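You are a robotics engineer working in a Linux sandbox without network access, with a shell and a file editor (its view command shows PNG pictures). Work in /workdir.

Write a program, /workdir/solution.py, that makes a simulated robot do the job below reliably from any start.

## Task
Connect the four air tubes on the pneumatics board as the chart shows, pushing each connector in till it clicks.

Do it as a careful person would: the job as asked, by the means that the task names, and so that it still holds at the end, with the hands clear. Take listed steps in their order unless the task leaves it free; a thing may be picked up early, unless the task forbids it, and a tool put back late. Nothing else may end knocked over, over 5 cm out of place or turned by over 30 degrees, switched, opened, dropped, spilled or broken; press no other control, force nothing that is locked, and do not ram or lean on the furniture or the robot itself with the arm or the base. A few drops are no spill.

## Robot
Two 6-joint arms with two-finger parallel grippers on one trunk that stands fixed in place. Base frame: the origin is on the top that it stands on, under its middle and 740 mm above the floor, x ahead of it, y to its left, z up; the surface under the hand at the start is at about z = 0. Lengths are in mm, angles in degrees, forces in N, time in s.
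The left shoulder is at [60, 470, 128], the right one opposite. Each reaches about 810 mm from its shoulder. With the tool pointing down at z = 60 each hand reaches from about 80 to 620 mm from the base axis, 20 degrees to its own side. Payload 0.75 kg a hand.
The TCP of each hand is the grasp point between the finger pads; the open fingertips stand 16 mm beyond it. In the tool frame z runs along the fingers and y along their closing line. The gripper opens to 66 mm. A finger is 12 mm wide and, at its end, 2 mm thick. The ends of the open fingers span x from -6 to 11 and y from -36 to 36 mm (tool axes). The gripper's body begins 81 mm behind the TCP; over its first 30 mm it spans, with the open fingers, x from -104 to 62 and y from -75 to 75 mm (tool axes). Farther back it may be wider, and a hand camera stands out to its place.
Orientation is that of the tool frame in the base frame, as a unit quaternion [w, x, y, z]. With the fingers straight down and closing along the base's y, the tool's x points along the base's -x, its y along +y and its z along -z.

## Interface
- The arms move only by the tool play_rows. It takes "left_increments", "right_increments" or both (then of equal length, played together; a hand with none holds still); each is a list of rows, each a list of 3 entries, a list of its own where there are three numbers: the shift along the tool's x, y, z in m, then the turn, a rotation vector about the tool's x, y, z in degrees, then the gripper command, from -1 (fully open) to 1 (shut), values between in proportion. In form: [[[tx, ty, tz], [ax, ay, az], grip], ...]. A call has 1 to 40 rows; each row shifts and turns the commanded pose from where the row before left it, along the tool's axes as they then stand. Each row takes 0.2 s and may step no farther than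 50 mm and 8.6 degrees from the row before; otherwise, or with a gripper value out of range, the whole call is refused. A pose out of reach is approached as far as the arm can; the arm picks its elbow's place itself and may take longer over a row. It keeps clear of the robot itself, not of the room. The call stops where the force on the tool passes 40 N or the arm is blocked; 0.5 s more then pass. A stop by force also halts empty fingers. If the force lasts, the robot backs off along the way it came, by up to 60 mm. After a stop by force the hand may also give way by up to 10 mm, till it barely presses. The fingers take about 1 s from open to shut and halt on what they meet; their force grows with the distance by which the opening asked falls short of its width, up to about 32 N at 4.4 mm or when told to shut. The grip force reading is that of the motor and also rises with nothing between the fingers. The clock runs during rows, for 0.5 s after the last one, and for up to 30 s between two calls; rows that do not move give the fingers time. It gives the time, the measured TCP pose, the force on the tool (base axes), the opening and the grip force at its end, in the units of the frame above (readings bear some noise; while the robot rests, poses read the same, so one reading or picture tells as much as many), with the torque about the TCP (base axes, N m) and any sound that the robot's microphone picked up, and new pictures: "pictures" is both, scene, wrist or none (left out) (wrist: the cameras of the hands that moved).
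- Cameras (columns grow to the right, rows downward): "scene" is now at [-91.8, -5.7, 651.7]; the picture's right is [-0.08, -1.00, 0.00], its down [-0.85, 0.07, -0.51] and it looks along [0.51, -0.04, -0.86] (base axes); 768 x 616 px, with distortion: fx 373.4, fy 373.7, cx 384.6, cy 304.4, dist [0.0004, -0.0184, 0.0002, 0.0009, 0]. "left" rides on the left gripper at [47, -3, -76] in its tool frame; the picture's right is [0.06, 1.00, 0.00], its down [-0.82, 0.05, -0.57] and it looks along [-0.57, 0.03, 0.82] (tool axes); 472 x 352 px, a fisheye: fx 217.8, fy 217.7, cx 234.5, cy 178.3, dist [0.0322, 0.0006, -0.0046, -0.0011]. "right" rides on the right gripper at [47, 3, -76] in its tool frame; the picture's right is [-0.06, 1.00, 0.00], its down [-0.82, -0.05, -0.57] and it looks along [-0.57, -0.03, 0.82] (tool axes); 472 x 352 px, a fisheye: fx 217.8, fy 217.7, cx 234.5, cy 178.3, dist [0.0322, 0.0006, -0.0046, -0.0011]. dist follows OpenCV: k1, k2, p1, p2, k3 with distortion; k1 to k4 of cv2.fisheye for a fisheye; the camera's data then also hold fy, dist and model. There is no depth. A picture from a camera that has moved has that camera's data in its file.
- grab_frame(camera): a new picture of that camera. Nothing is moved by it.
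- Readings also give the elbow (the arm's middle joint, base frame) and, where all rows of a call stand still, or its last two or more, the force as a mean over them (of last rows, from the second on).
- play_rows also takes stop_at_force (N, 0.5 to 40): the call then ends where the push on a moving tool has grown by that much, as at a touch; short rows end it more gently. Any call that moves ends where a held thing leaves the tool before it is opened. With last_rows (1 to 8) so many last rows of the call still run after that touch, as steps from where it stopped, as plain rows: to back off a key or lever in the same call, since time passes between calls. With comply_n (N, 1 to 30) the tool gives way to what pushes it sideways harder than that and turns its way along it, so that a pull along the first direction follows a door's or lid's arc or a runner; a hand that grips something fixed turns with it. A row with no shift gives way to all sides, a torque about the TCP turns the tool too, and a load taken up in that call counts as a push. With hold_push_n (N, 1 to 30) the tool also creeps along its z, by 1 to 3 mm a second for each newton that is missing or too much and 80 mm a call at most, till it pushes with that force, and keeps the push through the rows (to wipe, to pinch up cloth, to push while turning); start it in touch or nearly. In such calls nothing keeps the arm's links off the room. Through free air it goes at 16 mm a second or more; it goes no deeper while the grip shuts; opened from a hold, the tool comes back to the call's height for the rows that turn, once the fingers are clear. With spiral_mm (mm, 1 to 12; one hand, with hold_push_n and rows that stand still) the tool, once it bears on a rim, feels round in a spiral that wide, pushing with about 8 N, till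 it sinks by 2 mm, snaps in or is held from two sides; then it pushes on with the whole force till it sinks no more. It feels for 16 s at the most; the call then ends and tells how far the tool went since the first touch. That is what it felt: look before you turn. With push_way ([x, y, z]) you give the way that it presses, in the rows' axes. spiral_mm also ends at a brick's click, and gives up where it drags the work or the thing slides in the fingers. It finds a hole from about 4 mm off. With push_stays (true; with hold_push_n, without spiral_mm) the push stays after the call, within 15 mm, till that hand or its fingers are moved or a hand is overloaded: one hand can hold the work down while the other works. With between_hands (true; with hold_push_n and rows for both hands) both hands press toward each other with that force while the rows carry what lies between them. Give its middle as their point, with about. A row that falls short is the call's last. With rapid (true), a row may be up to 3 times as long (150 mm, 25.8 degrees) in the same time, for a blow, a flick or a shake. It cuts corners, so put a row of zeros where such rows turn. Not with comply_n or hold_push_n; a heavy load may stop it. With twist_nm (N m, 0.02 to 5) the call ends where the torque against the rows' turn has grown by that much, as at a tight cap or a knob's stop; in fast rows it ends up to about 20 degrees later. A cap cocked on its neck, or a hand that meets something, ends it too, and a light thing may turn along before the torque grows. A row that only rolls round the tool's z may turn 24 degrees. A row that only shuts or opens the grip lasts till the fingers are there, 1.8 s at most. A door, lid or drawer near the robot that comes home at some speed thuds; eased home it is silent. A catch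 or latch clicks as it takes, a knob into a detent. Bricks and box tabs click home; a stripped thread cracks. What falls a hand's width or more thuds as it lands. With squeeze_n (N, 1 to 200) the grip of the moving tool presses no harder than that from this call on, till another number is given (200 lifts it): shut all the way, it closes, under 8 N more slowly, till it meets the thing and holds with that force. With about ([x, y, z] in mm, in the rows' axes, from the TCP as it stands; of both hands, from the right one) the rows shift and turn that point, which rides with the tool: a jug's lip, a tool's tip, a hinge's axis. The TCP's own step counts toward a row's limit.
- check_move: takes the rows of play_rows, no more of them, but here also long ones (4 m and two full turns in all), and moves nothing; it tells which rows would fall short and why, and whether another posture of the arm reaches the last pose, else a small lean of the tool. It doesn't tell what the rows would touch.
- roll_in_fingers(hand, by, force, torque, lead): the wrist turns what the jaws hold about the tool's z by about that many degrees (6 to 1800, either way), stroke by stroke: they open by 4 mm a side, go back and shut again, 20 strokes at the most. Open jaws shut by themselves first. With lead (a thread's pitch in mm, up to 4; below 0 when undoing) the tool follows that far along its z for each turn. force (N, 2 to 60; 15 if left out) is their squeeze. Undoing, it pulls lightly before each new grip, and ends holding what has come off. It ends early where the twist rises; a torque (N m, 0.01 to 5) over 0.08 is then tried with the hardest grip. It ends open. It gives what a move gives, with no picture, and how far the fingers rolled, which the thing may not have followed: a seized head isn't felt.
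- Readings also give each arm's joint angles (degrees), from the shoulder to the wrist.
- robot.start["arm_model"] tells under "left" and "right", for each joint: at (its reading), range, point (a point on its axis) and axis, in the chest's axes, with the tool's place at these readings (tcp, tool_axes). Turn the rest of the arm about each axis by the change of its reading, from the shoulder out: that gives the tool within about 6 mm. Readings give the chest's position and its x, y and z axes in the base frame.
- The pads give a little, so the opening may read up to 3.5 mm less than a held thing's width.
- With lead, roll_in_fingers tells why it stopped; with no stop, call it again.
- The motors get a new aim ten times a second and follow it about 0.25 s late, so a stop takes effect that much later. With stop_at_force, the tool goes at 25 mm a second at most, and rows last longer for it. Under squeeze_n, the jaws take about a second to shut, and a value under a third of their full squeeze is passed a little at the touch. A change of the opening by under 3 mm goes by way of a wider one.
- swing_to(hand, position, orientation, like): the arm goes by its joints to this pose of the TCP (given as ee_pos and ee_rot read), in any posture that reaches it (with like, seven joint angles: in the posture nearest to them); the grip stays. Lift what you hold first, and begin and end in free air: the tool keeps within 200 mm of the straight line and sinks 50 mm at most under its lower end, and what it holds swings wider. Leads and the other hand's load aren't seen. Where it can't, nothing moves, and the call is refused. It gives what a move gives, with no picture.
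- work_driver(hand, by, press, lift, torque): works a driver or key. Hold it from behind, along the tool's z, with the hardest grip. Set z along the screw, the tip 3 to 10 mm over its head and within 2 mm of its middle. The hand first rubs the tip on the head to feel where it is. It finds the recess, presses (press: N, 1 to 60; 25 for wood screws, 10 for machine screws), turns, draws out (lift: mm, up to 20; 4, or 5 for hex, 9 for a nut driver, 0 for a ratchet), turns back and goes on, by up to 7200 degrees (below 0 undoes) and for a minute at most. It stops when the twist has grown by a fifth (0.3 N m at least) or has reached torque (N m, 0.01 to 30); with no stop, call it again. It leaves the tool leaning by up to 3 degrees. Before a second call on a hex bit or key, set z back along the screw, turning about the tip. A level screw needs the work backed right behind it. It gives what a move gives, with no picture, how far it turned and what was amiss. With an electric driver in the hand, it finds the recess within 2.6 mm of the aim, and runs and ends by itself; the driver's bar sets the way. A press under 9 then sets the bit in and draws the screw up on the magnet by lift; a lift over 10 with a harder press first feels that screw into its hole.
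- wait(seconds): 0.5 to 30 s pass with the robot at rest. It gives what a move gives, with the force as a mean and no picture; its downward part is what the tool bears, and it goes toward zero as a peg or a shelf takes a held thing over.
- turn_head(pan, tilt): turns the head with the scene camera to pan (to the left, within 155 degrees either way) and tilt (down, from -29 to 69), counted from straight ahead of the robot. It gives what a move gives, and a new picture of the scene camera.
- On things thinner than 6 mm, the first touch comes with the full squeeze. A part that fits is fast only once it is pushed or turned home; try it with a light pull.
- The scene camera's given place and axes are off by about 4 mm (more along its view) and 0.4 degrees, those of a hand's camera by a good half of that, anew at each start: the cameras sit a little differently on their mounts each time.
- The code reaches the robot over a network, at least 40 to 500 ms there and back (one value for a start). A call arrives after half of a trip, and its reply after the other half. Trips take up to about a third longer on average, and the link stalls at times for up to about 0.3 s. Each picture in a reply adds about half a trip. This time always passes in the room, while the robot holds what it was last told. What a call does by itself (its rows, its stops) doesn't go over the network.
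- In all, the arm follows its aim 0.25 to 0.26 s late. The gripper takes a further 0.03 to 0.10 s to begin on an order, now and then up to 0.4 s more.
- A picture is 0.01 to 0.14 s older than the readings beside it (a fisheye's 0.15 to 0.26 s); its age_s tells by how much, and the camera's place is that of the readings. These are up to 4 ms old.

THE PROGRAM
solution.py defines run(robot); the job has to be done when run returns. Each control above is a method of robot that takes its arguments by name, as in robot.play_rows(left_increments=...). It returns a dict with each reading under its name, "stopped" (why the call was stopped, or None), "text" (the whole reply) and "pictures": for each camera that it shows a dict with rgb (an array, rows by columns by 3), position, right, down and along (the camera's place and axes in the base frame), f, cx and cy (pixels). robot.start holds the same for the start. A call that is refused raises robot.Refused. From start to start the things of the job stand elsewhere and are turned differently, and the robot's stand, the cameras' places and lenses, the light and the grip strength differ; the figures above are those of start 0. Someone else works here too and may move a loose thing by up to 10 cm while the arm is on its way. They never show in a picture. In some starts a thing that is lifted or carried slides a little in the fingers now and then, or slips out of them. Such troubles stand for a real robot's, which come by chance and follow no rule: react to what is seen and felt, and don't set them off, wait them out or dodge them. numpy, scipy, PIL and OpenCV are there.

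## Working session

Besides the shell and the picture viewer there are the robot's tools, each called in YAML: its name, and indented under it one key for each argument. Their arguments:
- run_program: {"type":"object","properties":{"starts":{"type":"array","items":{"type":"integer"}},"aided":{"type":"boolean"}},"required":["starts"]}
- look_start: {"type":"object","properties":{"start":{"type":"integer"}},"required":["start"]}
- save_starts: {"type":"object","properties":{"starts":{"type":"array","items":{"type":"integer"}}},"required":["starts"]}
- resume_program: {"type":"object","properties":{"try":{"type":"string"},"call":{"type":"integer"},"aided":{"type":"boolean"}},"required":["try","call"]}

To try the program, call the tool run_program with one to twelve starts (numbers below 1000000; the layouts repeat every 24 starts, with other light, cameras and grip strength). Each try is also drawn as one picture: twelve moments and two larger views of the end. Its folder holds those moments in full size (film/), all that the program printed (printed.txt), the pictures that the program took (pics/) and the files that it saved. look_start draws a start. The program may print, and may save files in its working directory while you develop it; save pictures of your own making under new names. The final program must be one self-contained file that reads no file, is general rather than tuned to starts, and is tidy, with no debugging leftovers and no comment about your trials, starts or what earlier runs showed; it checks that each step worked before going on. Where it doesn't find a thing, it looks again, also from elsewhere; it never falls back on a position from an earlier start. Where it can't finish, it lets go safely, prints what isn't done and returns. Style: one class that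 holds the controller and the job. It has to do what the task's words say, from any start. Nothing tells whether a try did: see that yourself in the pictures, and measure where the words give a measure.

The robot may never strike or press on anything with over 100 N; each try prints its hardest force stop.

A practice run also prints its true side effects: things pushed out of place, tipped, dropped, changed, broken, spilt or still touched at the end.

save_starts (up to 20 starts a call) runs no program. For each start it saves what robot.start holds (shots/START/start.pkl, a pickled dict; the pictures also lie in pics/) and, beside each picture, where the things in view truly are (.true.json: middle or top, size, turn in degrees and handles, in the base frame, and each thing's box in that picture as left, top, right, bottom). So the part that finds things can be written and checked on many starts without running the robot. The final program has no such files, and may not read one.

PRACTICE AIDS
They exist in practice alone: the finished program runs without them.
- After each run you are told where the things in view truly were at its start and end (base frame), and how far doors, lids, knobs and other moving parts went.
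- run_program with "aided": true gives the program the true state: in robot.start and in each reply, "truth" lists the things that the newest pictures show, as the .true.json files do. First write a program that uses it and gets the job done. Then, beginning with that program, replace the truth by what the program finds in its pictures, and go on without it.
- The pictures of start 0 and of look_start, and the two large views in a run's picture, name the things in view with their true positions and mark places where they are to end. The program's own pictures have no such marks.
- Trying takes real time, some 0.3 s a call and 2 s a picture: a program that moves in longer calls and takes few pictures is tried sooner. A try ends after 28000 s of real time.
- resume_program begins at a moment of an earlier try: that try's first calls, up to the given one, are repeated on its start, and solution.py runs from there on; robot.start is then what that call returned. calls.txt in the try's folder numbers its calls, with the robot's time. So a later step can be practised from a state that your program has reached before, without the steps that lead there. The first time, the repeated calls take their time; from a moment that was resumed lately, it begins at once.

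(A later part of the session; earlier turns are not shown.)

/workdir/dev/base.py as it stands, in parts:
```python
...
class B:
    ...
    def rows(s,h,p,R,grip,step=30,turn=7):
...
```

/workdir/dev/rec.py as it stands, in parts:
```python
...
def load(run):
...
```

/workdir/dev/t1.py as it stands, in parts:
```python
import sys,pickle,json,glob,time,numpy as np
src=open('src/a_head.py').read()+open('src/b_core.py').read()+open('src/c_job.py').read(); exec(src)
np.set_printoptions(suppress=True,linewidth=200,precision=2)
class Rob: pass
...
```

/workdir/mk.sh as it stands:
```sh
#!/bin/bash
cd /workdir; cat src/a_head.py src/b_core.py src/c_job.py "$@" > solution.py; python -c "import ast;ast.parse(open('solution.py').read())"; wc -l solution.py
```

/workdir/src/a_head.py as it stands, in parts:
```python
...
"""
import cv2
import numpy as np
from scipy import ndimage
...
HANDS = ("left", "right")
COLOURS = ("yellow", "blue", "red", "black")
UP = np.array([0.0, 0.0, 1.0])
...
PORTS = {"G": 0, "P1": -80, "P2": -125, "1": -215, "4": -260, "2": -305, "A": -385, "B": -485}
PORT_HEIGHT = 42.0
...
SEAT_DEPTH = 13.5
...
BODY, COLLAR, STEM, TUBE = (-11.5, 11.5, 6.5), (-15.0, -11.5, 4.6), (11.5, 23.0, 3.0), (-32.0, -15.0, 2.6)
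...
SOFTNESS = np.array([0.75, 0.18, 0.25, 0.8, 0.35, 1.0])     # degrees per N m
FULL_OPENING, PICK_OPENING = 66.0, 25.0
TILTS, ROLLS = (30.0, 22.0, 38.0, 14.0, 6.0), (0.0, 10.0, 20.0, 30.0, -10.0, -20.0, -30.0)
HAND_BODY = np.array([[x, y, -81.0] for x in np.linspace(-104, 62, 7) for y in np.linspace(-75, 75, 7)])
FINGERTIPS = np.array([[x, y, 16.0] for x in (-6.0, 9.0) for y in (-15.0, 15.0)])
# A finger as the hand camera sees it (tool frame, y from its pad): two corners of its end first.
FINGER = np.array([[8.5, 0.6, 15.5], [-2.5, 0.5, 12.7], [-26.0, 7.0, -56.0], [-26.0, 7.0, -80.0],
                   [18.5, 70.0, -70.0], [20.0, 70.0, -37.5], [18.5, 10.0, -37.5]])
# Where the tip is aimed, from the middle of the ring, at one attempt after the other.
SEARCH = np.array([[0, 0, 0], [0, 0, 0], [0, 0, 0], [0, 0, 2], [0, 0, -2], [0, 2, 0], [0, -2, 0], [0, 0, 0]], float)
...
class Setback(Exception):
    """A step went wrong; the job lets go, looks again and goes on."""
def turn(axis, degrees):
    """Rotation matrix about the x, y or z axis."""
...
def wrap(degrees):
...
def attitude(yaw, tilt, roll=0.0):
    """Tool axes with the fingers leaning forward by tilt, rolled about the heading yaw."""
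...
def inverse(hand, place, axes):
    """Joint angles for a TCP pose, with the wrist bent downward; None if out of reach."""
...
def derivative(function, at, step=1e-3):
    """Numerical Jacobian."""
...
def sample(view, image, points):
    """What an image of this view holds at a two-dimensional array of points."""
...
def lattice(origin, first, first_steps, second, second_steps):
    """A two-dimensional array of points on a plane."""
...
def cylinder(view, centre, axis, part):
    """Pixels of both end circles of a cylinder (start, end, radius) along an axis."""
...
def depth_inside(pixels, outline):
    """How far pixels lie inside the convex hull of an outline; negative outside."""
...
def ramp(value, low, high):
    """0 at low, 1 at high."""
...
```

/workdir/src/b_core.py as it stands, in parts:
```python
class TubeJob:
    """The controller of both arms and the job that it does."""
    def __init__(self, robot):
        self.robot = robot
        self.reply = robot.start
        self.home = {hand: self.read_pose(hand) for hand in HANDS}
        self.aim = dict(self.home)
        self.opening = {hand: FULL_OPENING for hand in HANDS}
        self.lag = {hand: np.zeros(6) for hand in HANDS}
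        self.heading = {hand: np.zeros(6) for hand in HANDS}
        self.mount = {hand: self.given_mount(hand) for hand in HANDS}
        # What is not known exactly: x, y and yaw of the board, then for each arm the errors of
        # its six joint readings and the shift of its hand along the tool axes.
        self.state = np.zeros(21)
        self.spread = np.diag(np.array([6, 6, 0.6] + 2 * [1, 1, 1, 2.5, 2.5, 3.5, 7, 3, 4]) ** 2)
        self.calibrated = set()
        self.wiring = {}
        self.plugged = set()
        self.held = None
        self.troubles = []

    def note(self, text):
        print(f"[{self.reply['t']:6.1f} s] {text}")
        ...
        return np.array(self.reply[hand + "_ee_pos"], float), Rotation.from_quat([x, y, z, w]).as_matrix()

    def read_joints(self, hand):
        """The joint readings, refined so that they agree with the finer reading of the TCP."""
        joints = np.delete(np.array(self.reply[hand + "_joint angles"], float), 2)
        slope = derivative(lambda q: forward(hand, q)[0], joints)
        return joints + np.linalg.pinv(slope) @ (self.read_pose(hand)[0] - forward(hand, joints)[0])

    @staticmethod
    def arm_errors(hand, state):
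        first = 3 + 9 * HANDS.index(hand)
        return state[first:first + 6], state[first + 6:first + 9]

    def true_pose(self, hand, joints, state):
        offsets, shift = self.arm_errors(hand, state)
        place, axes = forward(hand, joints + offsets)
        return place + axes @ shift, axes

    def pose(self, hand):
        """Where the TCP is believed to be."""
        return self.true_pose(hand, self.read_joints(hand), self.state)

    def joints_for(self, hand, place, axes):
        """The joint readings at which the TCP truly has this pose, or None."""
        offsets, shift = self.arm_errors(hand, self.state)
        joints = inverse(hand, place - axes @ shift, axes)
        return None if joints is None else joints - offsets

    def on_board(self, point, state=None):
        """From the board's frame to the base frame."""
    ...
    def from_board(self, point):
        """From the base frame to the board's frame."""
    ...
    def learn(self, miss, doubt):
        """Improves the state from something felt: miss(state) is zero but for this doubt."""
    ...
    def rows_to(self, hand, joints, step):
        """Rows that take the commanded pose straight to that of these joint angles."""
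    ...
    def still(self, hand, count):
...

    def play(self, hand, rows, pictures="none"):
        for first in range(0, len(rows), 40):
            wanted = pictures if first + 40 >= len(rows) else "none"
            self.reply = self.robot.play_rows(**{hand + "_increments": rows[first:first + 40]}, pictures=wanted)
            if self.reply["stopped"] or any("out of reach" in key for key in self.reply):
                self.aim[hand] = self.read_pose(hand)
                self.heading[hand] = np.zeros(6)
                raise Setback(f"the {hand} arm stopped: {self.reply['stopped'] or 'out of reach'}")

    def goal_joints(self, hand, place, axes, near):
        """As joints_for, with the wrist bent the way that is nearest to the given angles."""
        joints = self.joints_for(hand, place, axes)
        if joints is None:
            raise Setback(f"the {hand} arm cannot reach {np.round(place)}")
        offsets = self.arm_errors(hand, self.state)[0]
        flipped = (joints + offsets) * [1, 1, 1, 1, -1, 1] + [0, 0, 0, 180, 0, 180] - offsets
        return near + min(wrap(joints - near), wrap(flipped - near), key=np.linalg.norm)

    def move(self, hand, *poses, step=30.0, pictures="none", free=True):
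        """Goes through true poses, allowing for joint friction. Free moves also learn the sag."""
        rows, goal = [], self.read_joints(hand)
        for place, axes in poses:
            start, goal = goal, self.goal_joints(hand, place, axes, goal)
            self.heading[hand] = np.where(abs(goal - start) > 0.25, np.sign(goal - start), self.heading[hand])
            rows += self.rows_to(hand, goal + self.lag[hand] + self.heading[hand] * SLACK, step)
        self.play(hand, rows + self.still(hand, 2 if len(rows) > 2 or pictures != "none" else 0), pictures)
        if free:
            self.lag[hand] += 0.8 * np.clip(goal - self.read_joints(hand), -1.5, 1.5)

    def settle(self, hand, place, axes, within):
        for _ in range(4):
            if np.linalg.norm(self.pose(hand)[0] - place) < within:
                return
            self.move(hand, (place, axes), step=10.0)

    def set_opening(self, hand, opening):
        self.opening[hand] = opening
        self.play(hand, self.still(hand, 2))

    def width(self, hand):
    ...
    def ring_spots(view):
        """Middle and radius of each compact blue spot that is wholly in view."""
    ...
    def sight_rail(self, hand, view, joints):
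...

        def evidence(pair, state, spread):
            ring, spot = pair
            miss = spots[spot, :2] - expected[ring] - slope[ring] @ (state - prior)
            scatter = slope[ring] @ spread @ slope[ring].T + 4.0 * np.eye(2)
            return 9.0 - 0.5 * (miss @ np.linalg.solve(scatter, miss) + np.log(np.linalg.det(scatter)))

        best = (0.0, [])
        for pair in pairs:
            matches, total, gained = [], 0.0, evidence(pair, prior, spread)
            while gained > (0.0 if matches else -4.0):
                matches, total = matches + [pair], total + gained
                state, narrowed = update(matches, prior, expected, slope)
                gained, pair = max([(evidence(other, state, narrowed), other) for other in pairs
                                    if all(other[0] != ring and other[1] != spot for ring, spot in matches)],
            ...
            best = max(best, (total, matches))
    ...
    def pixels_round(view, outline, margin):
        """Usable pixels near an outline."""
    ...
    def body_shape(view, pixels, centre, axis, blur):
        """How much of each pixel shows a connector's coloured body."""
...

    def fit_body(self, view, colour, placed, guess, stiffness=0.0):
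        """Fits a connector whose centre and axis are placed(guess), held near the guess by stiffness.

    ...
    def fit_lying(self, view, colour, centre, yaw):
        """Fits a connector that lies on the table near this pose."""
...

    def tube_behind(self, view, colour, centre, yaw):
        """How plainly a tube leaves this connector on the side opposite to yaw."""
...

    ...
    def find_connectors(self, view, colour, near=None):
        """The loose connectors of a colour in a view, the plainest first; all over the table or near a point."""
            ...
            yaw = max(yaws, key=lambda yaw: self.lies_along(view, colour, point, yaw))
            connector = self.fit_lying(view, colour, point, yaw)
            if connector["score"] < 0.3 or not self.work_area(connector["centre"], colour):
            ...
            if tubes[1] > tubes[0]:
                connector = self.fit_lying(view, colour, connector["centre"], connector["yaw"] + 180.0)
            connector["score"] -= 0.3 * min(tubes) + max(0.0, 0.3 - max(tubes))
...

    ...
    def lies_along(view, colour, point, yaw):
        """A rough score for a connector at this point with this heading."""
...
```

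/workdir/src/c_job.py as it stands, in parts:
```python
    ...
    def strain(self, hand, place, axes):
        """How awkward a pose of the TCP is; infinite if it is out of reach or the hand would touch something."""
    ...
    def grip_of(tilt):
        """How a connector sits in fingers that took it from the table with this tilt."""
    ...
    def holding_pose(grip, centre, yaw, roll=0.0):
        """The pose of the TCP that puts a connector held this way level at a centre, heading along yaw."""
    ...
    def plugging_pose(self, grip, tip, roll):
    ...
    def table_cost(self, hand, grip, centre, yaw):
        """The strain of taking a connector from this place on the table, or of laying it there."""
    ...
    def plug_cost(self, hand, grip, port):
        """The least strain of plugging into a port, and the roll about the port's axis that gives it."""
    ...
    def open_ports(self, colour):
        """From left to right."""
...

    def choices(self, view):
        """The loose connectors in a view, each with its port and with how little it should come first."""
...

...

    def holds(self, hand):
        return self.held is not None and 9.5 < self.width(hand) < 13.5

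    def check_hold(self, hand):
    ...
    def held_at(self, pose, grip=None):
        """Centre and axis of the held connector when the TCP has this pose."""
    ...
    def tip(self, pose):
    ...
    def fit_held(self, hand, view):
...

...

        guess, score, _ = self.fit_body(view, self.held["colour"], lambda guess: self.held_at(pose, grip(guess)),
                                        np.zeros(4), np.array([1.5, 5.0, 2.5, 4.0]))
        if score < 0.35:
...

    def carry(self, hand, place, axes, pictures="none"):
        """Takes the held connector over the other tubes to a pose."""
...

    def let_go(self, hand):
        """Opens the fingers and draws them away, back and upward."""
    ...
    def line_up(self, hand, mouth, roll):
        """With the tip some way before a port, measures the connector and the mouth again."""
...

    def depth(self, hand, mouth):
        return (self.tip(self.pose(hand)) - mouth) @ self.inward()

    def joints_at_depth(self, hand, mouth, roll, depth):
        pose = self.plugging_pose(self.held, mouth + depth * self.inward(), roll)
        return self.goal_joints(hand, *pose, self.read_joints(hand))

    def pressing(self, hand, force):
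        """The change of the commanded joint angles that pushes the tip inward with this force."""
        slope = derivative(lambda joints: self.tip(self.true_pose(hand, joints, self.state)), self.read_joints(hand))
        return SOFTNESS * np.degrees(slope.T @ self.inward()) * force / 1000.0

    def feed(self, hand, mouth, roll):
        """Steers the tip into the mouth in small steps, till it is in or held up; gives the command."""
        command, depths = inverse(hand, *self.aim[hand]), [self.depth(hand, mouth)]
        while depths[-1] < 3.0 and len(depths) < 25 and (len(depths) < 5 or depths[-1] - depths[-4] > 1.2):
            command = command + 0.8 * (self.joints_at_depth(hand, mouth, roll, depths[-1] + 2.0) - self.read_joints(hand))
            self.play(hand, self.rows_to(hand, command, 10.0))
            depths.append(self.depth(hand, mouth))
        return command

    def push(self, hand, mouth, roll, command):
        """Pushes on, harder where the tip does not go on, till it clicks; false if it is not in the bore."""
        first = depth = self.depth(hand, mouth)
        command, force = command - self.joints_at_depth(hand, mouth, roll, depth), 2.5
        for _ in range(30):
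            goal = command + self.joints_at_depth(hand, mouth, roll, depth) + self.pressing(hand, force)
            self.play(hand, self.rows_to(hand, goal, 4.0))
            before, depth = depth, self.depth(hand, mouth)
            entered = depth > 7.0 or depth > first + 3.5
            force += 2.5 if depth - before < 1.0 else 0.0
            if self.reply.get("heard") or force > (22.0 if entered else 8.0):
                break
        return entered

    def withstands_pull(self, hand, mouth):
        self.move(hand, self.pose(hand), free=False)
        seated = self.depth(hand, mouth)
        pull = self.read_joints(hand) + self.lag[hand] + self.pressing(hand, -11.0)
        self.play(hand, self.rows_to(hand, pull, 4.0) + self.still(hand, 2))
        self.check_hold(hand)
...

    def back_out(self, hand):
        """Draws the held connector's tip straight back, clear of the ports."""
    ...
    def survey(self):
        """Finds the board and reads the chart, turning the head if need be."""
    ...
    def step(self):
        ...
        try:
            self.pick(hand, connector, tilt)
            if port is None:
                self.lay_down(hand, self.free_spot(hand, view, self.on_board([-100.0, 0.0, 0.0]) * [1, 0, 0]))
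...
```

View /workdir/v/m.png

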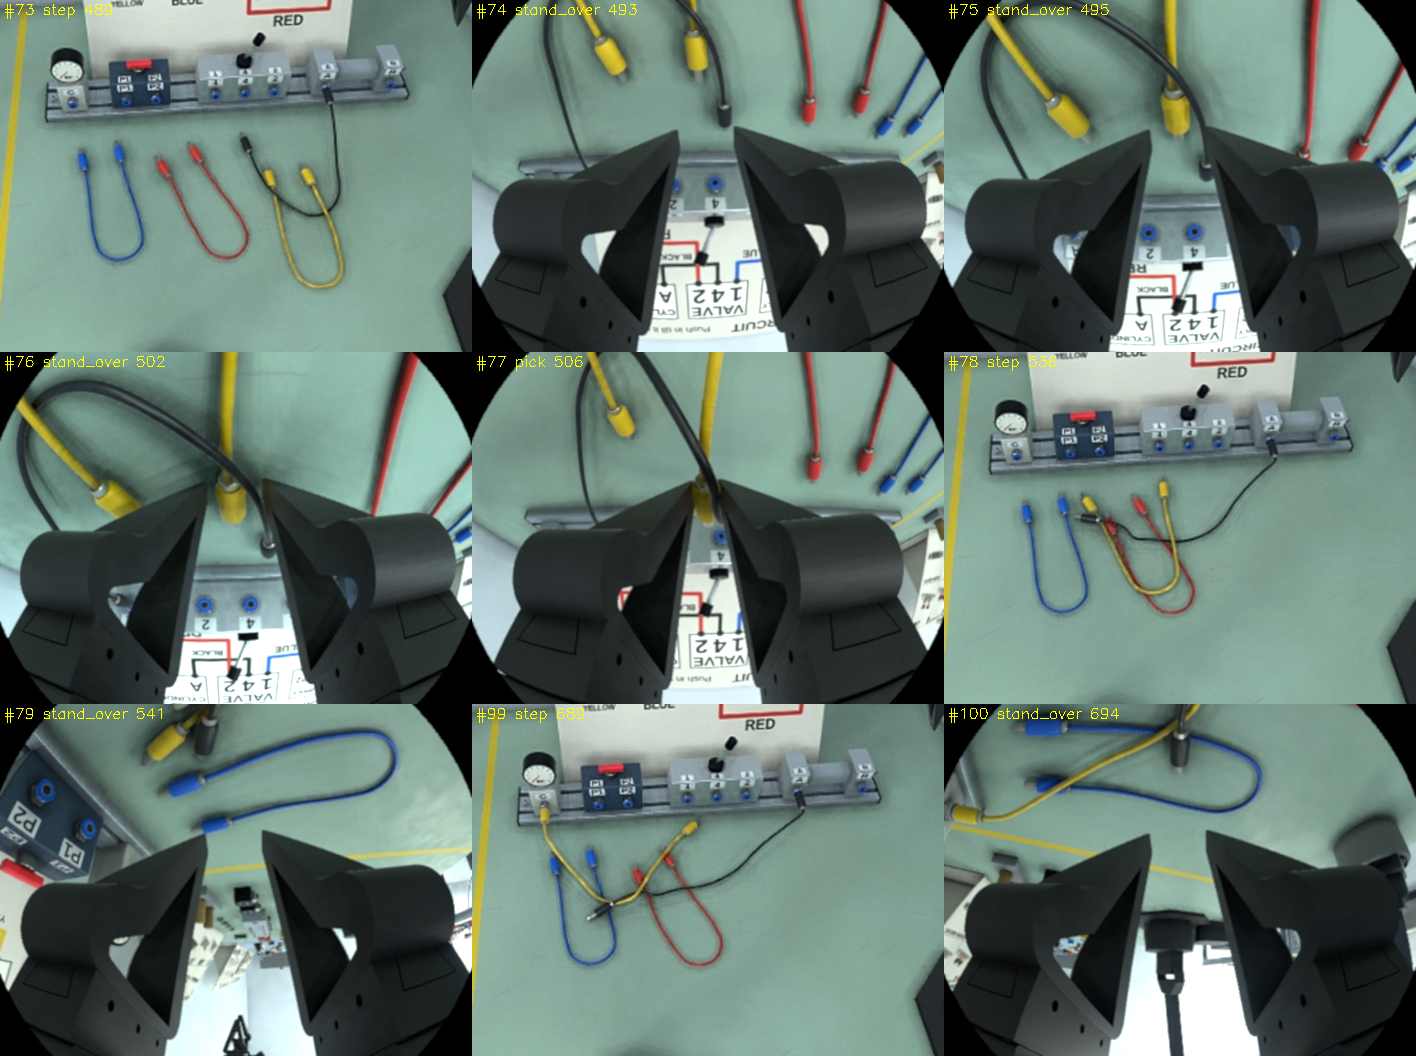

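```bash
cd /workdir && python - <<'E'
p='src/a_head.py'; s=open(p).read()
s=s.replace('''FINGER = np.array([[8.5, 0.6, 15.5], [-2.5, 0.5, 12.7], [-26.0, 7.0, -56.0], [-26.0, 7.0, -80.0],
                   [18.5, 70.0, -70.0], [20.0, 70.0, -37.5], [18.5, 10.0, -37.5]])''','''FINGER = np.array([[10.0, 0.6, 16.2], [-1.0, 0.5, 13.4], [-24.5, 7.0, -55.3], [-24.5, 7.0, -79.3],
                   [20.0, 70.0, -69.3], [21.5, 70.0, -36.8], [20.0, 10.0, -36.8]])''')
s=s.replace("for x in (-6.0, 9.0) for y in (-15.0, 15.0)","for x in (-6.0, 10.0) for y in (-15.0, 15.0)")
s=s.replace("import cv2\n","from itertools import permutations\n\nimport cv2\n")
open(p,'w').write(s)

p='src/b_core.py'; s=open(p).read()
s=s.replace('''    def play(self, hand, rows, pictures="none"):
        for first in range(0, len(rows), 40):
            wanted = pictures if first + 40 >= len(rows) else "none"
            self.reply = self.robot.play_rows(**{hand + "_increments": rows[first:first + 40]}, pictures=wanted)
''','''    def play(self, hand, rows, pictures="none", **options):
        for first in range(0, len(rows), 40):
            wanted = pictures if first + 40 >= len(rows) else "none"
            self.reply = self.robot.play_rows(**{hand + "_increments": rows[first:first + 40]}, pictures=wanted, **options)
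            self.clicked |= any(sound in str(self.reply.get("heard")) for sound in ("snap", "click"))
''')
s=s.replace('''step=30.0, pictures="none", free=True):''','''step=30.0, pictures="none", free=True, **options):''')
s=s.replace('''pictures != "none" else 0), pictures)''','''pictures != "none" else 0), pictures, **options)''')
s=s.replace('''        self.held = None
''','''        self.held = None
        self.clicked = False
''')
a=s.index('    def settle('); b=s.index('    def set_opening(')
s=s[:a]+'''    def creep(self, hand, pose_at, progress, stride, limit):
        """Follows the line pose_at(progress) in small steps, till the limit or till something holds the hand up.

        Gives by how much the commanded joint angles led the true ones while the hand still moved.
        """
        joints = self.read_joints(hand)
        command = joints + wrap(self.nearest(inverse(hand, *self.aim[hand]), joints) - joints)
        track, leads = [progress()], [command - joints]
        while track[-1] < limit and len(track) < 30 and (len(track) < 6 or track[-1] - track[-5] > 1.2 * stride):
            command = command + 0.8 * (self.goal_joints(hand, *pose_at(track[-1] + stride), joints) - joints)
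            self.play(hand, self.rows_to(hand, command, 10.0))
            joints = self.read_joints(hand)
            track.append(progress())
            leads.append(command - joints)
        return np.mean(leads[-7:-3] or leads, axis=0)

'''+s[b:]
a=s.index('    def goal_joints('); b=s.index('    def move(')
s=s[:a]+'''    @staticmethod
    def nearest(joints, near):
        """The same pose with the wrist bent the way that is nearest to the given angles."""
        flipped = joints * [1, 1, 1, 1, -1, 1] + [0, 0, 0, 180, 0, 180]
        return near + min(wrap(joints - near), wrap(flipped - near), key=np.linalg.norm)

    def goal_joints(self, hand, place, axes, near):
        joints = self.joints_for(hand, place, axes)
        if joints is None:
            raise Setback(f"the {hand} arm cannot reach {np.round(place)}")
        offsets = self.arm_errors(hand, self.state)[0]
        return self.nearest(joints + offsets, near + offsets) - offsets

'''+s[b:]
s=s.replace("command = joints + wrap(self.nearest(inverse(hand, *self.aim[hand]), joints) - joints)","command = self.nearest(inverse(hand, *self.aim[hand]), joints)")
a=s.index('    def fit_body('); b=s.index('    def tube_behind(')
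s=s[:a]+'''    def evidence(self, view, colour, centre, axis, blur):
        """The pixels round a connector, how much of its colour they show and how much each counts."""
        scale = view["f"] / np.linalg.norm(centre - view["origin"])
        outline = cylinder(view, centre, axis, BODY)
        blur = max(blur * scale, 1.2)
        pixels = self.pixels_round(view, outline, blur + 3.0 * scale)
        pixels = pixels[::1 + len(pixels) // 1500]
        seen = view[colour][pixels[:, 1], pixels[:, 0]]
        weight = 1.0 - self.foreign(view, colour)[pixels[:, 1], pixels[:, 0]] * (1.0 - seen)
        outside = ramp(depth_inside(pixels, outline), 1.0, -1.0)
        for part in (TUBE, STEM) if colour == "black" else (TUBE,):
            weight *= 1.0 - outside * ramp(depth_inside(pixels, cylinder(view, centre, axis, part)), -2.0, 0.0)
        return view, pixels, seen, weight, blur

    @staticmethod
    def foreign(view, colour):
        return np.max([view[other] for other in COLOURS if other != colour], axis=0)

    def fit_body(self, views, colour, placed, stiffness):
        """Fits a connector whose centre and axis are placed(change); stiffness keeps the change small.

        Gives the change, and for the last view a score up to 1 and the share of the body that is covered.
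        """
        change = np.zeros(len(stiffness))
        for coarse in (2.5, 0.0):
            proofs = [self.evidence(view, colour, *placed(change), coarse) for view in views]

            def residual(change):
                return np.concatenate([weight * (self.body_shape(view, pixels, *placed(change), blur) - seen)
                                       for view, pixels, seen, weight, blur in proofs] + [stiffness * change])

            change = change + least_squares(lambda more: residual(change + more), 0.0 * change,
                                            lambda more: derivative(residual, change + more, 0.02),
                                            max_nfev=14, ftol=1e-3).x
        view, pixels, seen, weight, blur = proofs[-1]
        shape = self.body_shape(view, pixels, *placed(change), blur)
        inside, outside = weight * (shape > 0.8), weight * (shape < 0.05)
        if inside.sum() < 0.35 * (shape > 0.8).sum() + 3.0 or not outside.any():
            return change, 0.0, 1.0
        score = np.average(seen, weights=inside) - np.average(seen, weights=outside)
        return change, score, 1.0 - inside.sum() / (shape > 0.8).sum()

    def fit_loose(self, views, connector):
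        """Fits a loose connector anew. Its height and pitch are only changed where two views tell them."""
        def changed(change):
            x, y, yaw, z, pitch = np.pad(change, (0, 5 - len(change)))
            return dict(connector, centre=connector["centre"] + [x, y, z],
                        yaw=wrap(connector["yaw"] + 4.0 * yaw), pitch=connector["pitch"] + 4.0 * pitch)

        def placed(change):
            moved = changed(change)
            return moved["centre"], (turn("z", moved["yaw"]) @ turn("y", -moved["pitch"]))[:, 0]

        stiffness = np.array([0.01, 0.01, 0.01] + ([0.5, 3.0] if len(views) > 1 else []))
        change, score, covered = self.fit_body(views, connector["colour"], placed, stiffness)
        return dict(changed(change), score=score, covered=covered)

'''+s[b:]
s=s.replace("connector = self.fit_lying(view, colour, point, yaw)","connector = self.fit_loose([view], dict(colour=colour, centre=point, yaw=yaw, pitch=0.0))")
s=s.replace('''self.fit_lying(view, colour, connector["centre"], connector["yaw"] + 180.0)''','''self.fit_loose([view], dict(connector, yaw=connector["yaw"] + 180.0))''')
s=s.replace("        def evidence(pair, state, spread):","        def support(pair, state, spread):").replace("evidence(pair, prior","support(pair, prior").replace("evidence(other, state","support(other, state")
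open(p,'w').write(s)

p='src/c_job.py'; s=open(p).read()
a=s.index('    def choices('); b=s.index('    def holds(')
s=s[:a]+'''    def clutter(self, view, colour, centre, yaw):
        """How much of other tubes the scene view shows where the fingers would stand, from 0 to 1."""
        axes = turn("z", yaw)
        points = lattice(centre, axes[:, 0], np.arange(-30.0, 26.0, 2.0), axes[:, 1], np.arange(-16.0, 16.1, 2.0))
        paint = sample(view, self.foreign(view, colour), points) * (self.from_board(points)[..., 0] < -8.0)
        return ramp(paint.mean(), 0.01, 0.12)

    def burying(self, loose):
        """For each colour, how many loose connectors get under plugged tubes at best if it is done first."""
        def buried(colour, connector):
            x, y, _ = self.from_board(connector["centre"])
            ports = [PORTS[port] for port in PORTS if self.wiring[port] == colour]
            return ramp(x, -210.0, -150.0) * ramp(min(y - min(ports), max(ports) - y), -35.0, -10.0)

        def total(order):
            return sum(buried(colour, connector) for place, colour in enumerate(order)
                       for later in order[place + 1:] for connector in loose[later])

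        totals = {order: total(order) for order in permutations(loose)}
        return {colour: min(totals[order] for order in totals if order[0] == colour) - min(totals.values())
                for colour in loose}

    def port_choices(self, connector, others):
        """The open ports of a connector, each with a cost for twisting the tube."""
        ports = self.open_ports(connector["colour"])
        if len(ports) == 1 or not others:
            return [(port, 0.0) for port in ports]
        mine, other = [(one["centre"] - 90.0 * turn("z", one["yaw"])[:, 0])[1] for one in (connector, others[0])]
        return [(port, 1.5 * (outward * (mine - other) < 0.0)
                 + 4.0 * ramp(outward * (others[0]["centre"] - self.mouth(port))[1], -20.0, 40.0))
                for port, outward in zip(ports, (1.0, -1.0))]

    def choices(self, view):
        """The loose connectors in a view with their ports, and how little each should come next."""
        found = {colour: self.find_connectors(view, colour) for colour in COLOURS if self.open_ports(colour)}
        likely = {colour: connectors[:len(self.open_ports(colour))] for colour, connectors in found.items()}
        burying = self.burying(likely)
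        for colour, connectors in found.items():
            for rank, connector in enumerate(connectors):
                cost = 6.0 * max(0.0, 0.85 - connector["score"]) + 4.0 * (rank >= len(likely[colour]))
                cost += 3.0 * self.clutter(view, colour, connector["centre"], connector["yaw"])
                cost += 1.5 * len(self.troubles_with(connector))
                cost += 3.0 + 1.5 * burying[colour] if len(self.open_ports(colour)) == 2 else 0.0
                for port, twist in self.port_choices(connector, [one for one in likely[colour] if one is not connector]):
                    yield connector, port, cost + twist

    def troubles_with(self, connector):
        return [other for other in self.troubles if other["colour"] == connector["colour"]
                and np.linalg.norm(other["centre"] - connector["centre"]) < 25.0]

    def plan(self, view):
        """The best next step as connector, hand, tilt and port; without a port it is for the other hand."""
        steps = []
        for connector, port, cost in self.choices(view):
            for hand in self.calibrated:
                for tilt in TILTS:
                    grip = self.grip_of(tilt)
                    pick = cost + self.table_cost(hand, grip, connector["centre"], connector["yaw"])
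                    if pick < np.inf:
                        steps.append((pick + self.plug_cost(hand, grip, port)[0], connector, hand, tilt, port))
                        steps.append((pick + 6.0, connector, hand, tilt, None))
        return min(steps, key=lambda step: step[0])[1:] if steps else None

    def free_spot(self, hand, view, near):
        """A clear place on the table near a point, where a hand can lay the held connector down."""
        colour = self.held["colour"]
        anchors = [self.mouth(port) for port in self.plugged if self.wiring[port] == colour]

        def cost(spot):
            taut = any(np.linalg.norm(spot - anchor) > 240.0 for anchor in anchors)
            return (self.table_cost(hand, self.held, spot, self.state[2]) + 10.0 * taut
                    + 4.0 * self.clutter(view, colour, spot, self.state[2]) + np.linalg.norm(spot - near) / 30.0)

        spots = [self.on_board([x, y, BODY[2]]) for x in range(-180, -59, 20) for y in range(-500, 31, 15)]
        return min(sorted(spots, key=lambda spot: np.linalg.norm(spot - near))[:120], key=cost)

    # ------------------------------------------------------------------ picking up and laying down

    def touch_down(self, hand, place, axes):
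        """Lowers the hand to a pose and a little beyond, till the fingertips rest on something."""
        self.creep(hand, lambda depth: (place - depth * UP, axes), lambda: place[2] - self.pose(hand)[0][2], 2.6, 6.0)

    def look_again(self, views, connector):
        seen = self.fit_loose(views, connector)
        if seen["score"] < 0.35 or abs(wrap(seen["yaw"] - connector["yaw"])) > 30.0:
            raise Setback(f"the {connector['colour']} connector is not seen plainly")
        return seen

    def locate(self, hand, connector, grip):
        """Finds a connector again with the hand camera, from one side and from straight behind."""
        self.opening[hand] = PICK_OPENING
        place, axes = self.holding_pose(grip, connector["centre"], connector["yaw"])
        lookouts = [place + turn("z", connector["yaw"]) @ [-25.0, side, 70.0] for side in (-40.0, 40.0)]
        self.move(hand, (min(lookouts, key=lambda at: self.strain(hand, at, axes)), axes), pictures="wrist")
        views = [self.look(hand)]
        found = [other for other in self.find_connectors(views[0], connector["colour"], connector["centre"])
                 if np.linalg.norm(other["centre"] - connector["centre"]) < 30.0
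                 and self.table_cost(hand, grip, other["centre"], other["yaw"]) < np.inf]
        if not found:
            raise Setback(f"the {connector['colour']} connector is not where it was seen")
        connector = min(found, key=lambda other: np.linalg.norm(other["centre"] - connector["centre"]))
        place, axes = self.holding_pose(grip, connector["centre"], connector["yaw"])
        self.move(hand, (place + 55.0 * UP, axes), (place + 28.0 * UP, axes), step=15.0, pictures="wrist")
        views.append(self.look(hand))
        ray = (views[0]["origin"] - connector["centre"]) / (views[0]["origin"] - connector["centre"])[2]
        centre = max((connector["centre"] + height * ray for height in np.arange(-8.0, 20.0)),
                     key=lambda centre: self.lies_along(views[1], connector["colour"], centre, connector["yaw"]))
        return self.look_again(views, dict(connector, centre=centre))

    def stand_over(self, hand, connector, grip):
        """Sets the open fingers to both sides of a connector; gives how it lies between them."""
        for _ in range(3):
            place, axes = self.holding_pose(grip, connector["centre"], connector["yaw"])
            self.move(hand, (place + 12.0 * UP, axes), step=8.0)
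            self.touch_down(hand, place, axes)
            connector = self.look_again([self.look(hand)], connector)
            stands, axes = self.pose(hand)
            ahead, aside, _ = (connector["centre"] - stands - axes @ grip["centre"]) @ turn("z", connector["yaw"])
            if -3.5 < ahead < 4.5 and abs(aside) < 4.5:
                return dict(colour=connector["colour"], tilt=grip["tilt"] - connector["pitch"],
                            centre=(connector["centre"] - stands) @ axes * [1, 0, 1])
            self.move(hand, (stands + 22.0 * UP, axes), step=10.0)
        raise Setback("the fingers did not get round the connector")

    def crowding(self, hand, colour):
        """The share of the gap between the open fingertips in which another tube shows."""
        view, (place, axes) = self.look(hand), self.pose(hand)
        gap = lattice(place + 13.0 * axes[:, 2], axes[:, 0], np.arange(-4.0, 16.0), axes[:, 1], np.arange(-11.0, 12.0))
        return sample(view, self.foreign(view, colour) * view["usable"], gap).mean()

    def pick(self, hand, connector, tilt):
        """Takes a connector from the table; true if the grip is deep and free of other tubes."""
        planned = self.grip_of(tilt)
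        grip = self.stand_over(hand, self.locate(hand, connector, planned), planned)
        shallow = (grip["centre"] - planned["centre"]) @ -attitude(0.0, tilt)[2]
        crowded = self.crowding(hand, grip["colour"])
        self.set_opening(hand, 0.0)
        self.held = grip
        self.check_hold(hand)
        return shallow < 3.5 and crowded < 0.06

'''+s[b:]
s=s.replace('''        guess, score, _ = self.fit_body(view, self.held["colour"], lambda guess: self.held_at(pose, grip(guess)),
                                        np.zeros(4), np.array([1.5, 5.0, 2.5, 4.0]))''','''        guess, score, _ = self.fit_body([view], self.held["colour"], lambda guess: self.held_at(pose, grip(guess)),
                                        np.array([2.5, 5.0, 2.5, 4.0]))''')
a=s.index('    def carry('); b=s.index('    def let_go(')
s=s[:a]+'''    def carry(self, hand, place, axes, height, pictures="none"):
        """Takes the held connector to a pose at this height of the TCP; it stops if the tube snags."""
        start, start_axes = self.pose(hand)
        self.move(hand, (start * [1, 1, 0] + height * UP, start_axes), (place * [1, 1, 0] + height * UP, axes),
                  step=20.0, stop_at_force=SNAG_FORCE)
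        self.check_hold(hand)
        self.move(hand, (place, axes), step=12.0, pictures=pictures)

    def lay_down(self, hand, spot):
        place, axes = self.holding_pose(self.held, spot, self.state[2])
        far = np.linalg.norm(place - self.pose(hand)[0]) > 80.0
        self.carry(hand, place + 12.0 * UP, axes, 90.0 if far else max(45.0, self.pose(hand)[0][2]))
        self.touch_down(hand, place, axes)
        self.let_go(hand)

'''+s[b:]
a=s.index('    def depth('); b=s.index('    def back_out(')
s=s[:a]+'''    def depth(self, hand, mouth):
        return (self.tip(self.pose(hand)) - mouth) @ self.inward()

    def pressing(self, hand, force):
        """The change of the commanded joint angles that pushes the tip inward with this force."""
        slope = derivative(lambda joints: self.tip(self.true_pose(hand, joints, self.state)), self.read_joints(hand))
        return SOFTNESS * np.degrees(slope.T @ self.inward()) * force / 1000.0

    def insert(self, hand, aim, roll, doubt):
        """Steers the tip to the aim and pushes, harder where it does not go on, till it clicks.

        True if the tip got into the bore; doubt is by how much the mouth may lie beyond the aim.
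        """
        inward, self.clicked = self.inward(), False
        lead = self.creep(hand, lambda depth: self.plugging_pose(self.held, aim + depth * inward, roll),
                          lambda: self.depth(hand, aim), 2.0, doubt)
        track, force, inside, line = [self.depth(hand, aim)], 6.0, False, aim
        while not self.clicked and force < PUSH_FORCE and len(track) < 40:
            pose = self.plugging_pose(self.held, line + track[-1] * inward, roll)
            command = self.goal_joints(hand, *pose, self.read_joints(hand)) + lead + self.pressing(hand, force)
            self.play(hand, self.rows_to(hand, command, 4.0))
            track.append(self.depth(hand, aim))
            force += 2.5 if track[-1] - track[-2] < 1.2 else 0.0
            inside = track[-1] > doubt + 1.5 or track[-1] > max(track[0], -doubt) + 3.0
            if inside:
                line = line + 0.5 * (self.tip(self.pose(hand)) - track[-1] * inward - line)
            elif len(track) > 3 and track[-1] - track[-4] < 0.45:
                break
        return inside or self.clicked

    def withstands_pull(self, hand, mouth):
        self.move(hand, self.pose(hand), free=False)
        seated = self.depth(hand, mouth)
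        pull = self.read_joints(hand) + self.lag[hand] + self.pressing(hand, -PULL_FORCE)
        self.play(hand, self.rows_to(hand, pull, 4.0) + self.still(hand, 2))
        self.check_hold(hand)
        return self.depth(hand, mouth) > seated - 3.5

    def plug(self, hand, port):
        cost, roll = self.plug_cost(hand, self.held, port)
        if cost == np.inf:
            raise Setback(f"port {port} is out of reach with this grip")
        mouth, inward, doubt = self.mouth(port), self.inward(), 4.0
        self.carry(hand, *self.plugging_pose(self.held, mouth - 36.0 * inward, roll), 90.0, pictures="wrist")
        for offset in SEARCH:
            mouth = self.line_up(hand, mouth, roll)
            inside = self.insert(hand, mouth + turn("z", self.state[2]) @ offset, roll, doubt)
            if self.clicked and self.withstands_pull(hand, mouth):
                break
            if not inside:      # the tip stands on the rim, which tells how deep the mouth lies
                mouth, doubt = mouth + (self.depth(hand, mouth) - 0.3) * inward, 2.0
                mouth = self.fit_ring(hand, self.look(hand), mouth, 6.0)
            self.back_out(hand)
            self.move(hand, self.plugging_pose(self.held, mouth - 32.0 * inward, roll), step=8.0, pictures="wrist")
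        else:
            raise Setback(f"the connector did not go into port {port}")
        self.plugged.add(port)
        self.move(hand, self.pose(hand), free=False)
        joints = self.read_joints(hand)
        self.learn(lambda state: self.tip(self.true_pose(hand, joints, state))
                   - self.on_board([SEAT_DEPTH, PORTS[port], PORT_HEIGHT], state), 1.5)
        self.let_go(hand)

'''+s[b:]
s=s.replace('''            self.pick(hand, connector, tilt)
            if port is None:''','''            if not self.pick(hand, connector, tilt) and self.shifted.count(connector["colour"]) < 4:
                self.shifted.append(connector["colour"])
                self.lay_down(hand, self.free_spot(hand, view, connector["centre"]))
                self.note(f"{connector['colour']} connector drawn clear of another tube")
            elif port is None:''')
open(p,'w').write(s)
p='src/b_core.py'; s=open(p).read()
s=s.replace('''        self.troubles = []
''','''        self.troubles = []
        self.shifted = []
''')
open(p,'w').write(s)
p='src/a_head.py'; s=open(p).read()
s=s.replace('''TILTS, ROLLS =''','''PUSH_FORCE, PULL_FORCE, SNAG_FORCE = 31.0, 11.0, 20.0
TILTS, ROLLS =''')
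open(p,'w').write(s)
E
cat > dev/dbg.py <<'E'


import pickle, time, traceback, inspect
np.set_printoptions(suppress=True, linewidth=200, precision=1)
class Dbg(TubeJob):
    def __init__(s, robot):
        s.out = open('out.txt', 'w', buffering=1); s.rec = []; s.truth = robot.start.get('truth'); s.plays = []
        super().__init__(robot)
    def log(s, *a): print('%6.1f' % s.reply['t'], *a, file=s.out)
    def note(s, text): s.log('NOTE', text); super().note(text)
    def snap(s): return {k: pickle.loads(pickle.dumps(v)) for k, v in s.__dict__.items() if k not in ('robot', 'out', 'rec', 'reply', 'truth', 'plays')}
    def force(s, hand): return np.array(s.reply[hand + '_wrist_force'])
    def play(s, hand, rows, pictures='none', **o):
        try: super().play(hand, rows, pictures, **o)
        finally:
            if s.reply.get('truth'): s.truth = s.reply['truth']
            if s.reply.get('heard'): s.log('   heard', s.reply['heard'])
            st = [f.function for f in inspect.stack(0)[1:5]]
            s.plays.append((s.reply['t'], hand, st, inverse(hand, *s.aim[hand]), s.read_joints(hand), s.force(hand), s.lag[hand].copy(), s.heading[hand].copy(), s.width(hand)))
            if o: s.log('  carried F', s.force(hand), 'w', s.width(hand))
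    def look(s, camera):
        v = super().look(camera); tag = inspect.stack(0)[1].function
        if tag != 'crowding': s.rec.append(dict(tag=tag, camera=camera, reply={k: x for k, x in s.reply.items() if k != 'text'}, snap=s.snap()))
        return v
    def conn(s, colour, near):
        T = s.truth or []; T = T['things'] if isinstance(T, dict) else T
        T = [t for t in T if t['name'] == colour + ' connector']
        if not T: return ''
        t = min(T, key=lambda t: np.linalg.norm(np.array(t['centre']) - near)); return 'TRUE%s y%d t%d' % (np.array(t['centre']) - near, wrap(t['yaw'] + 90), t['tilt'])
    def sight_rail(s, hand, view, joints):
        n = super().sight_rail(hand, view, joints); s.log('rail', hand, n, len(s.ring_spots(view)), s.state[:3], *s.arm_errors(hand, s.state)); return n
    def learn_mount(s, hand, views):
        m = s.mount[hand][0].copy(); super().learn_mount(hand, views); s.log('mount', hand, s.mount[hand][0] - m)
    def plan(s, view):
        p = super().plan(view)
        if p: s.log('#%d PLAN' % (len(s.rec) - 1), p[0]['colour'], p[0]['centre'][:2], 'yaw %d sc %.2f clut %.2f' % (p[0]['yaw'], p[0]['score'], s.clutter(view, p[0]['colour'], p[0]['centre'], p[0]['yaw'])), p[1:])
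        return p
    def look_again(s, views, c):
        r = super().look_again(views, c); s.log(' #%d again%d' % (len(s.rec) - 1, len(views)), r['centre'], r['centre'] - c['centre'], 'yaw %d->%d p%d sc %.2f cov %.2f' % (c['yaw'], r['yaw'], r['pitch'], r['score'], r['covered']), s.conn(c['colour'], r['centre'] + 4 * turn('z', r['yaw'])[:, 0])); return r
    def touch_down(s, hand, place, axes):
        n = len(s.plays); super().touch_down(hand, place, axes); s.log('  touch', s.pose(hand)[0] - place, len(s.plays) - n, s.force(hand))
    def crowding(s, *a):
        r = super().crowding(*a); s.log('  crowding %.3f' % r); return r
    def fit_body(s, *a):
        r = super().fit_body(*a); s.lastfit = r; return r
    def fit_held(s, hand, view):
        h = s.held
        try: super().fit_held(hand, view)
        finally:
            c, a = s.held_at(s.pose(hand))
            s.log(' #%d held' % (len(s.rec) - 1), h['centre'], '->', s.held['centre'], 'tilt %.0f->%.0f sc %.2f w %.1f' % (h['tilt'], s.held['tilt'], s.lastfit[1], s.width(hand)), 't%d' % (90 - np.degrees(np.arcsin(a[2]))), s.conn(h['colour'], c + 4 * a))
    def fit_ring(s, hand, view, mouth, reach):
        r = super().fit_ring(hand, view, mouth, reach); s.log(' #%d ring' % (len(s.rec) - 1), r - mouth, 'tip-ring', s.tip(s.pose(hand)) - r); return r
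    trace = []
    def depth(s, hand, mouth):
        d = super().depth(hand, mouth); s.trace = s.trace + [(*(s.tip(s.pose(hand)) - mouth), s.force(hand)[0])]; return d
    def tr(s): return ' '.join('%.1f(%.0f)' % (t[0], -t[3]) + ('[%.1f,%.1f]' % t[1:3] if k % 4 == 0 else '') for k, t in enumerate(s.trace) if t[0] > -7)
    def insert(s, *a):
        s.trace = []; r = super().insert(*a); s.log('  insert roll', a[2], r, s.clicked, s.tr()); return r
    def withstands_pull(s, *a):
        s.trace = []; r = super().withstands_pull(*a); s.log('  pull', r, s.tr()); return r
    def save(s): pickle.dump(s.rec, open('rec.pkl', 'wb')); pickle.dump(s.plays, open('plays.pkl', 'wb'))


def run(robot):
    job = Dbg(robot)
    try: job.run()
    except Exception: traceback.print_exc(file=job.out); raise
    finally: job.save()
E
./mk.sh dev/dbg.py
cat > dev/t4.py <<'E'
import sys; sys.path.insert(0,'dev')
from t1 import *
for s in range(24):
    r=Rob(); r.start=pickle.load(open(f'shots/{s}/start.pkl','rb')); j=TubeJob(r); j.survey(); j.calibrated={'left','right'}
    v=j.look('scene'); o=[]; t0=time.time()
    for c,p,cost in j.choices(v):
        b=min((j.table_cost(h,j.grip_of(t),c['centre'],c['yaw'])+j.plug_cost(h,j.grip_of(t),p)[0],h[0],t,j.plug_cost(h,j.grip_of(t),p)[1]) for h in HANDS for t in TILTS)
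        o.append((cost+b[0],'%s:%.1f(c%.1f)+%.1f%s%d/%d'%(p,cost,j.clutter(v,c['colour'],c['centre'],c['yaw']),*b)))
    print(s,' '.join(x[1] for x in sorted(o)[:4]),'%.1fs'%(time.time()-t0))
E
python dev/t4.py
```

```text
1159 solution.py
0 1:3.7(c0.2)+0.7r30/0 G:3.0(c0.0)+2.4r30/20 B:5.1(c0.5)+0.8r30/-10 4:4.9(c0.0)+1.6r30/0 1.1s
1 4:4.1(c0.0)+0.4r30/0 G:3.2(c0.0)+2.4r30/20 4:5.6(c0.0)+0.5r30/0 1:4.5(c0.5)+2.5l30/-20 0.9s
2 G:3.8(c0.0)+1.8r30/20 4:4.2(c0.0)+1.4r22/0 A:4.2(c0.0)+1.6r22/0 1:4.4(c0.5)+2.0l30/-20 1.1s
3 1:3.6(c0.2)+1.2r30/0 G:3.0(c0.0)+2.5r38/20 G:4.5(c0.0)+2.2r38/20 1:5.1(c0.2)+1.9r38/0 1.1s
4 4:3.0(c0.0)+0.7r30/0 A:3.0(c0.0)+1.4r14/10 A:4.5(c0.0)+0.9r30/0 4:4.5(c0.0)+1.5r22/0 1.3s
5 4:6.0(c0.0)+0.8r30/0 G:4.1(c0.0)+3.0r38/20 1:4.6(c0.5)+3.0r38/0 G:5.6(c0.0)+2.6r38/20 1.1s
6 4:4.0(c0.0)+0.3r30/0 1:3.8(c0.1)+0.5r30/0 G:3.3(c0.1)+2.5r30/20 1:5.4(c0.2)+1.0r30/0 1.0s
7 1:4.0(c0.2)+0.7r30/0 B:4.6(c0.5)+0.6r30/-10 4:5.9(c0.1)+0.6r30/0 B:6.2(c0.6)+0.6r30/-10 0.9s
8 4:4.0(c0.0)+0.8r30/0 G:3.0(c0.0)+2.3r30/20 1:4.9(c0.5)+1.0r30/0 A:5.5(c0.0)+1.4r14/10 1.0s
9 1:3.5(c0.2)+0.4r30/0 1:4.9(c0.1)+0.9r30/0 G:3.0(c0.0)+2.8r30/20 4:6.0(c0.0)+1.2r22/0 0.8s
10 G:3.0(c0.0)+1.9r30/20 1:5.0(c0.2)+0.3r30/0 4:6.0(c0.0)+0.6r30/0 G:4.5(c0.0)+2.5r22/20 1.1s
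11 4:4.5(c0.0)+0.5r30/0 A:4.5(c0.0)+0.9r30/0 G:3.4(c0.0)+2.4r30/20 1:5.5(c0.8)+0.6r30/0 1.0s
12 G:3.2(c0.1)+2.5r30/20 1:5.3(c0.5)+0.7r30/0 G:4.5(c0.0)+2.5r30/20 P1:7.0(c0.0)+0.8r30/10 1.2s
13 1:3.3(c0.1)+0.9r30/0 4:5.5(c0.0)+0.3r30/0 1:4.9(c0.1)+1.7r38/0 G:4.0(c0.0)+3.0r38/20 1.2s
14 1:3.4(c0.1)+0.8r30/0 G:3.0(c0.0)+3.1r30/20 1:5.3(c0.3)+1.3r38/0 A:6.8(c0.0)+0.7r30/0 1.1s
15 1:3.4(c0.1)+0.4r30/0 1:5.2(c0.2)+0.5r30/0 G:4.4(c0.0)+3.0r30/20 B:6.4(c0.5)+1.1r30/-10 0.8s
16 A:3.6(c0.0)+0.5r30/0 4:3.6(c0.0)+1.4r38/0 G:3.0(c0.0)+2.1r30/20 1:4.7(c0.1)+0.7r30/0 0.9s
17 G:3.0(c0.0)+3.0r38/20 1:4.8(c0.3)+1.5r30/0 4:6.0(c0.0)+0.5r30/0 G:4.5(c0.0)+3.2r38/20 1.1s
18 1:3.3(c0.1)+0.4r30/0 A:4.6(c0.0)+0.4r30/0 1:4.8(c0.1)+0.5r30/0 G:3.4(c0.0)+3.0r38/20 1.2s
19 G:3.0(c0.0)+1.6r30/20 G:4.5(c0.0)+1.7r30/20 4:5.4(c0.0)+1.2r22/0 P1:7.0(c0.0)+0.7r30/10 0.8s
20 1:4.7(c0.2)+0.3r30/0 G:3.3(c0.1)+1.8r30/20 G:4.5(c0.0)+1.8r30/20 1:6.3(c0.2)+0.4r30/0 0.8s
21 1:3.6(c0.2)+0.3r30/0 G:3.0(c0.0)+1.2r30/20 4:4.5(c0.0)+0.4r30/0 1:5.4(c0.3)+0.3r30/0 1.4s
22 G:3.0(c0.0)+2.0r30/20 G:4.5(c0.0)+2.3r30/20 P1:7.0(c0.0)+1.2r22/10 1:6.2(c0.5)+2.0l30/-20 1.4s
23 1:4.3(c0.1)+0.3r30/0 P2:4.4(c0.2)+0.8r30/10 1:5.9(c0.2)+0.4r30/0 G:3.0(c0.0)+3.7r38/20 1.0s
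```

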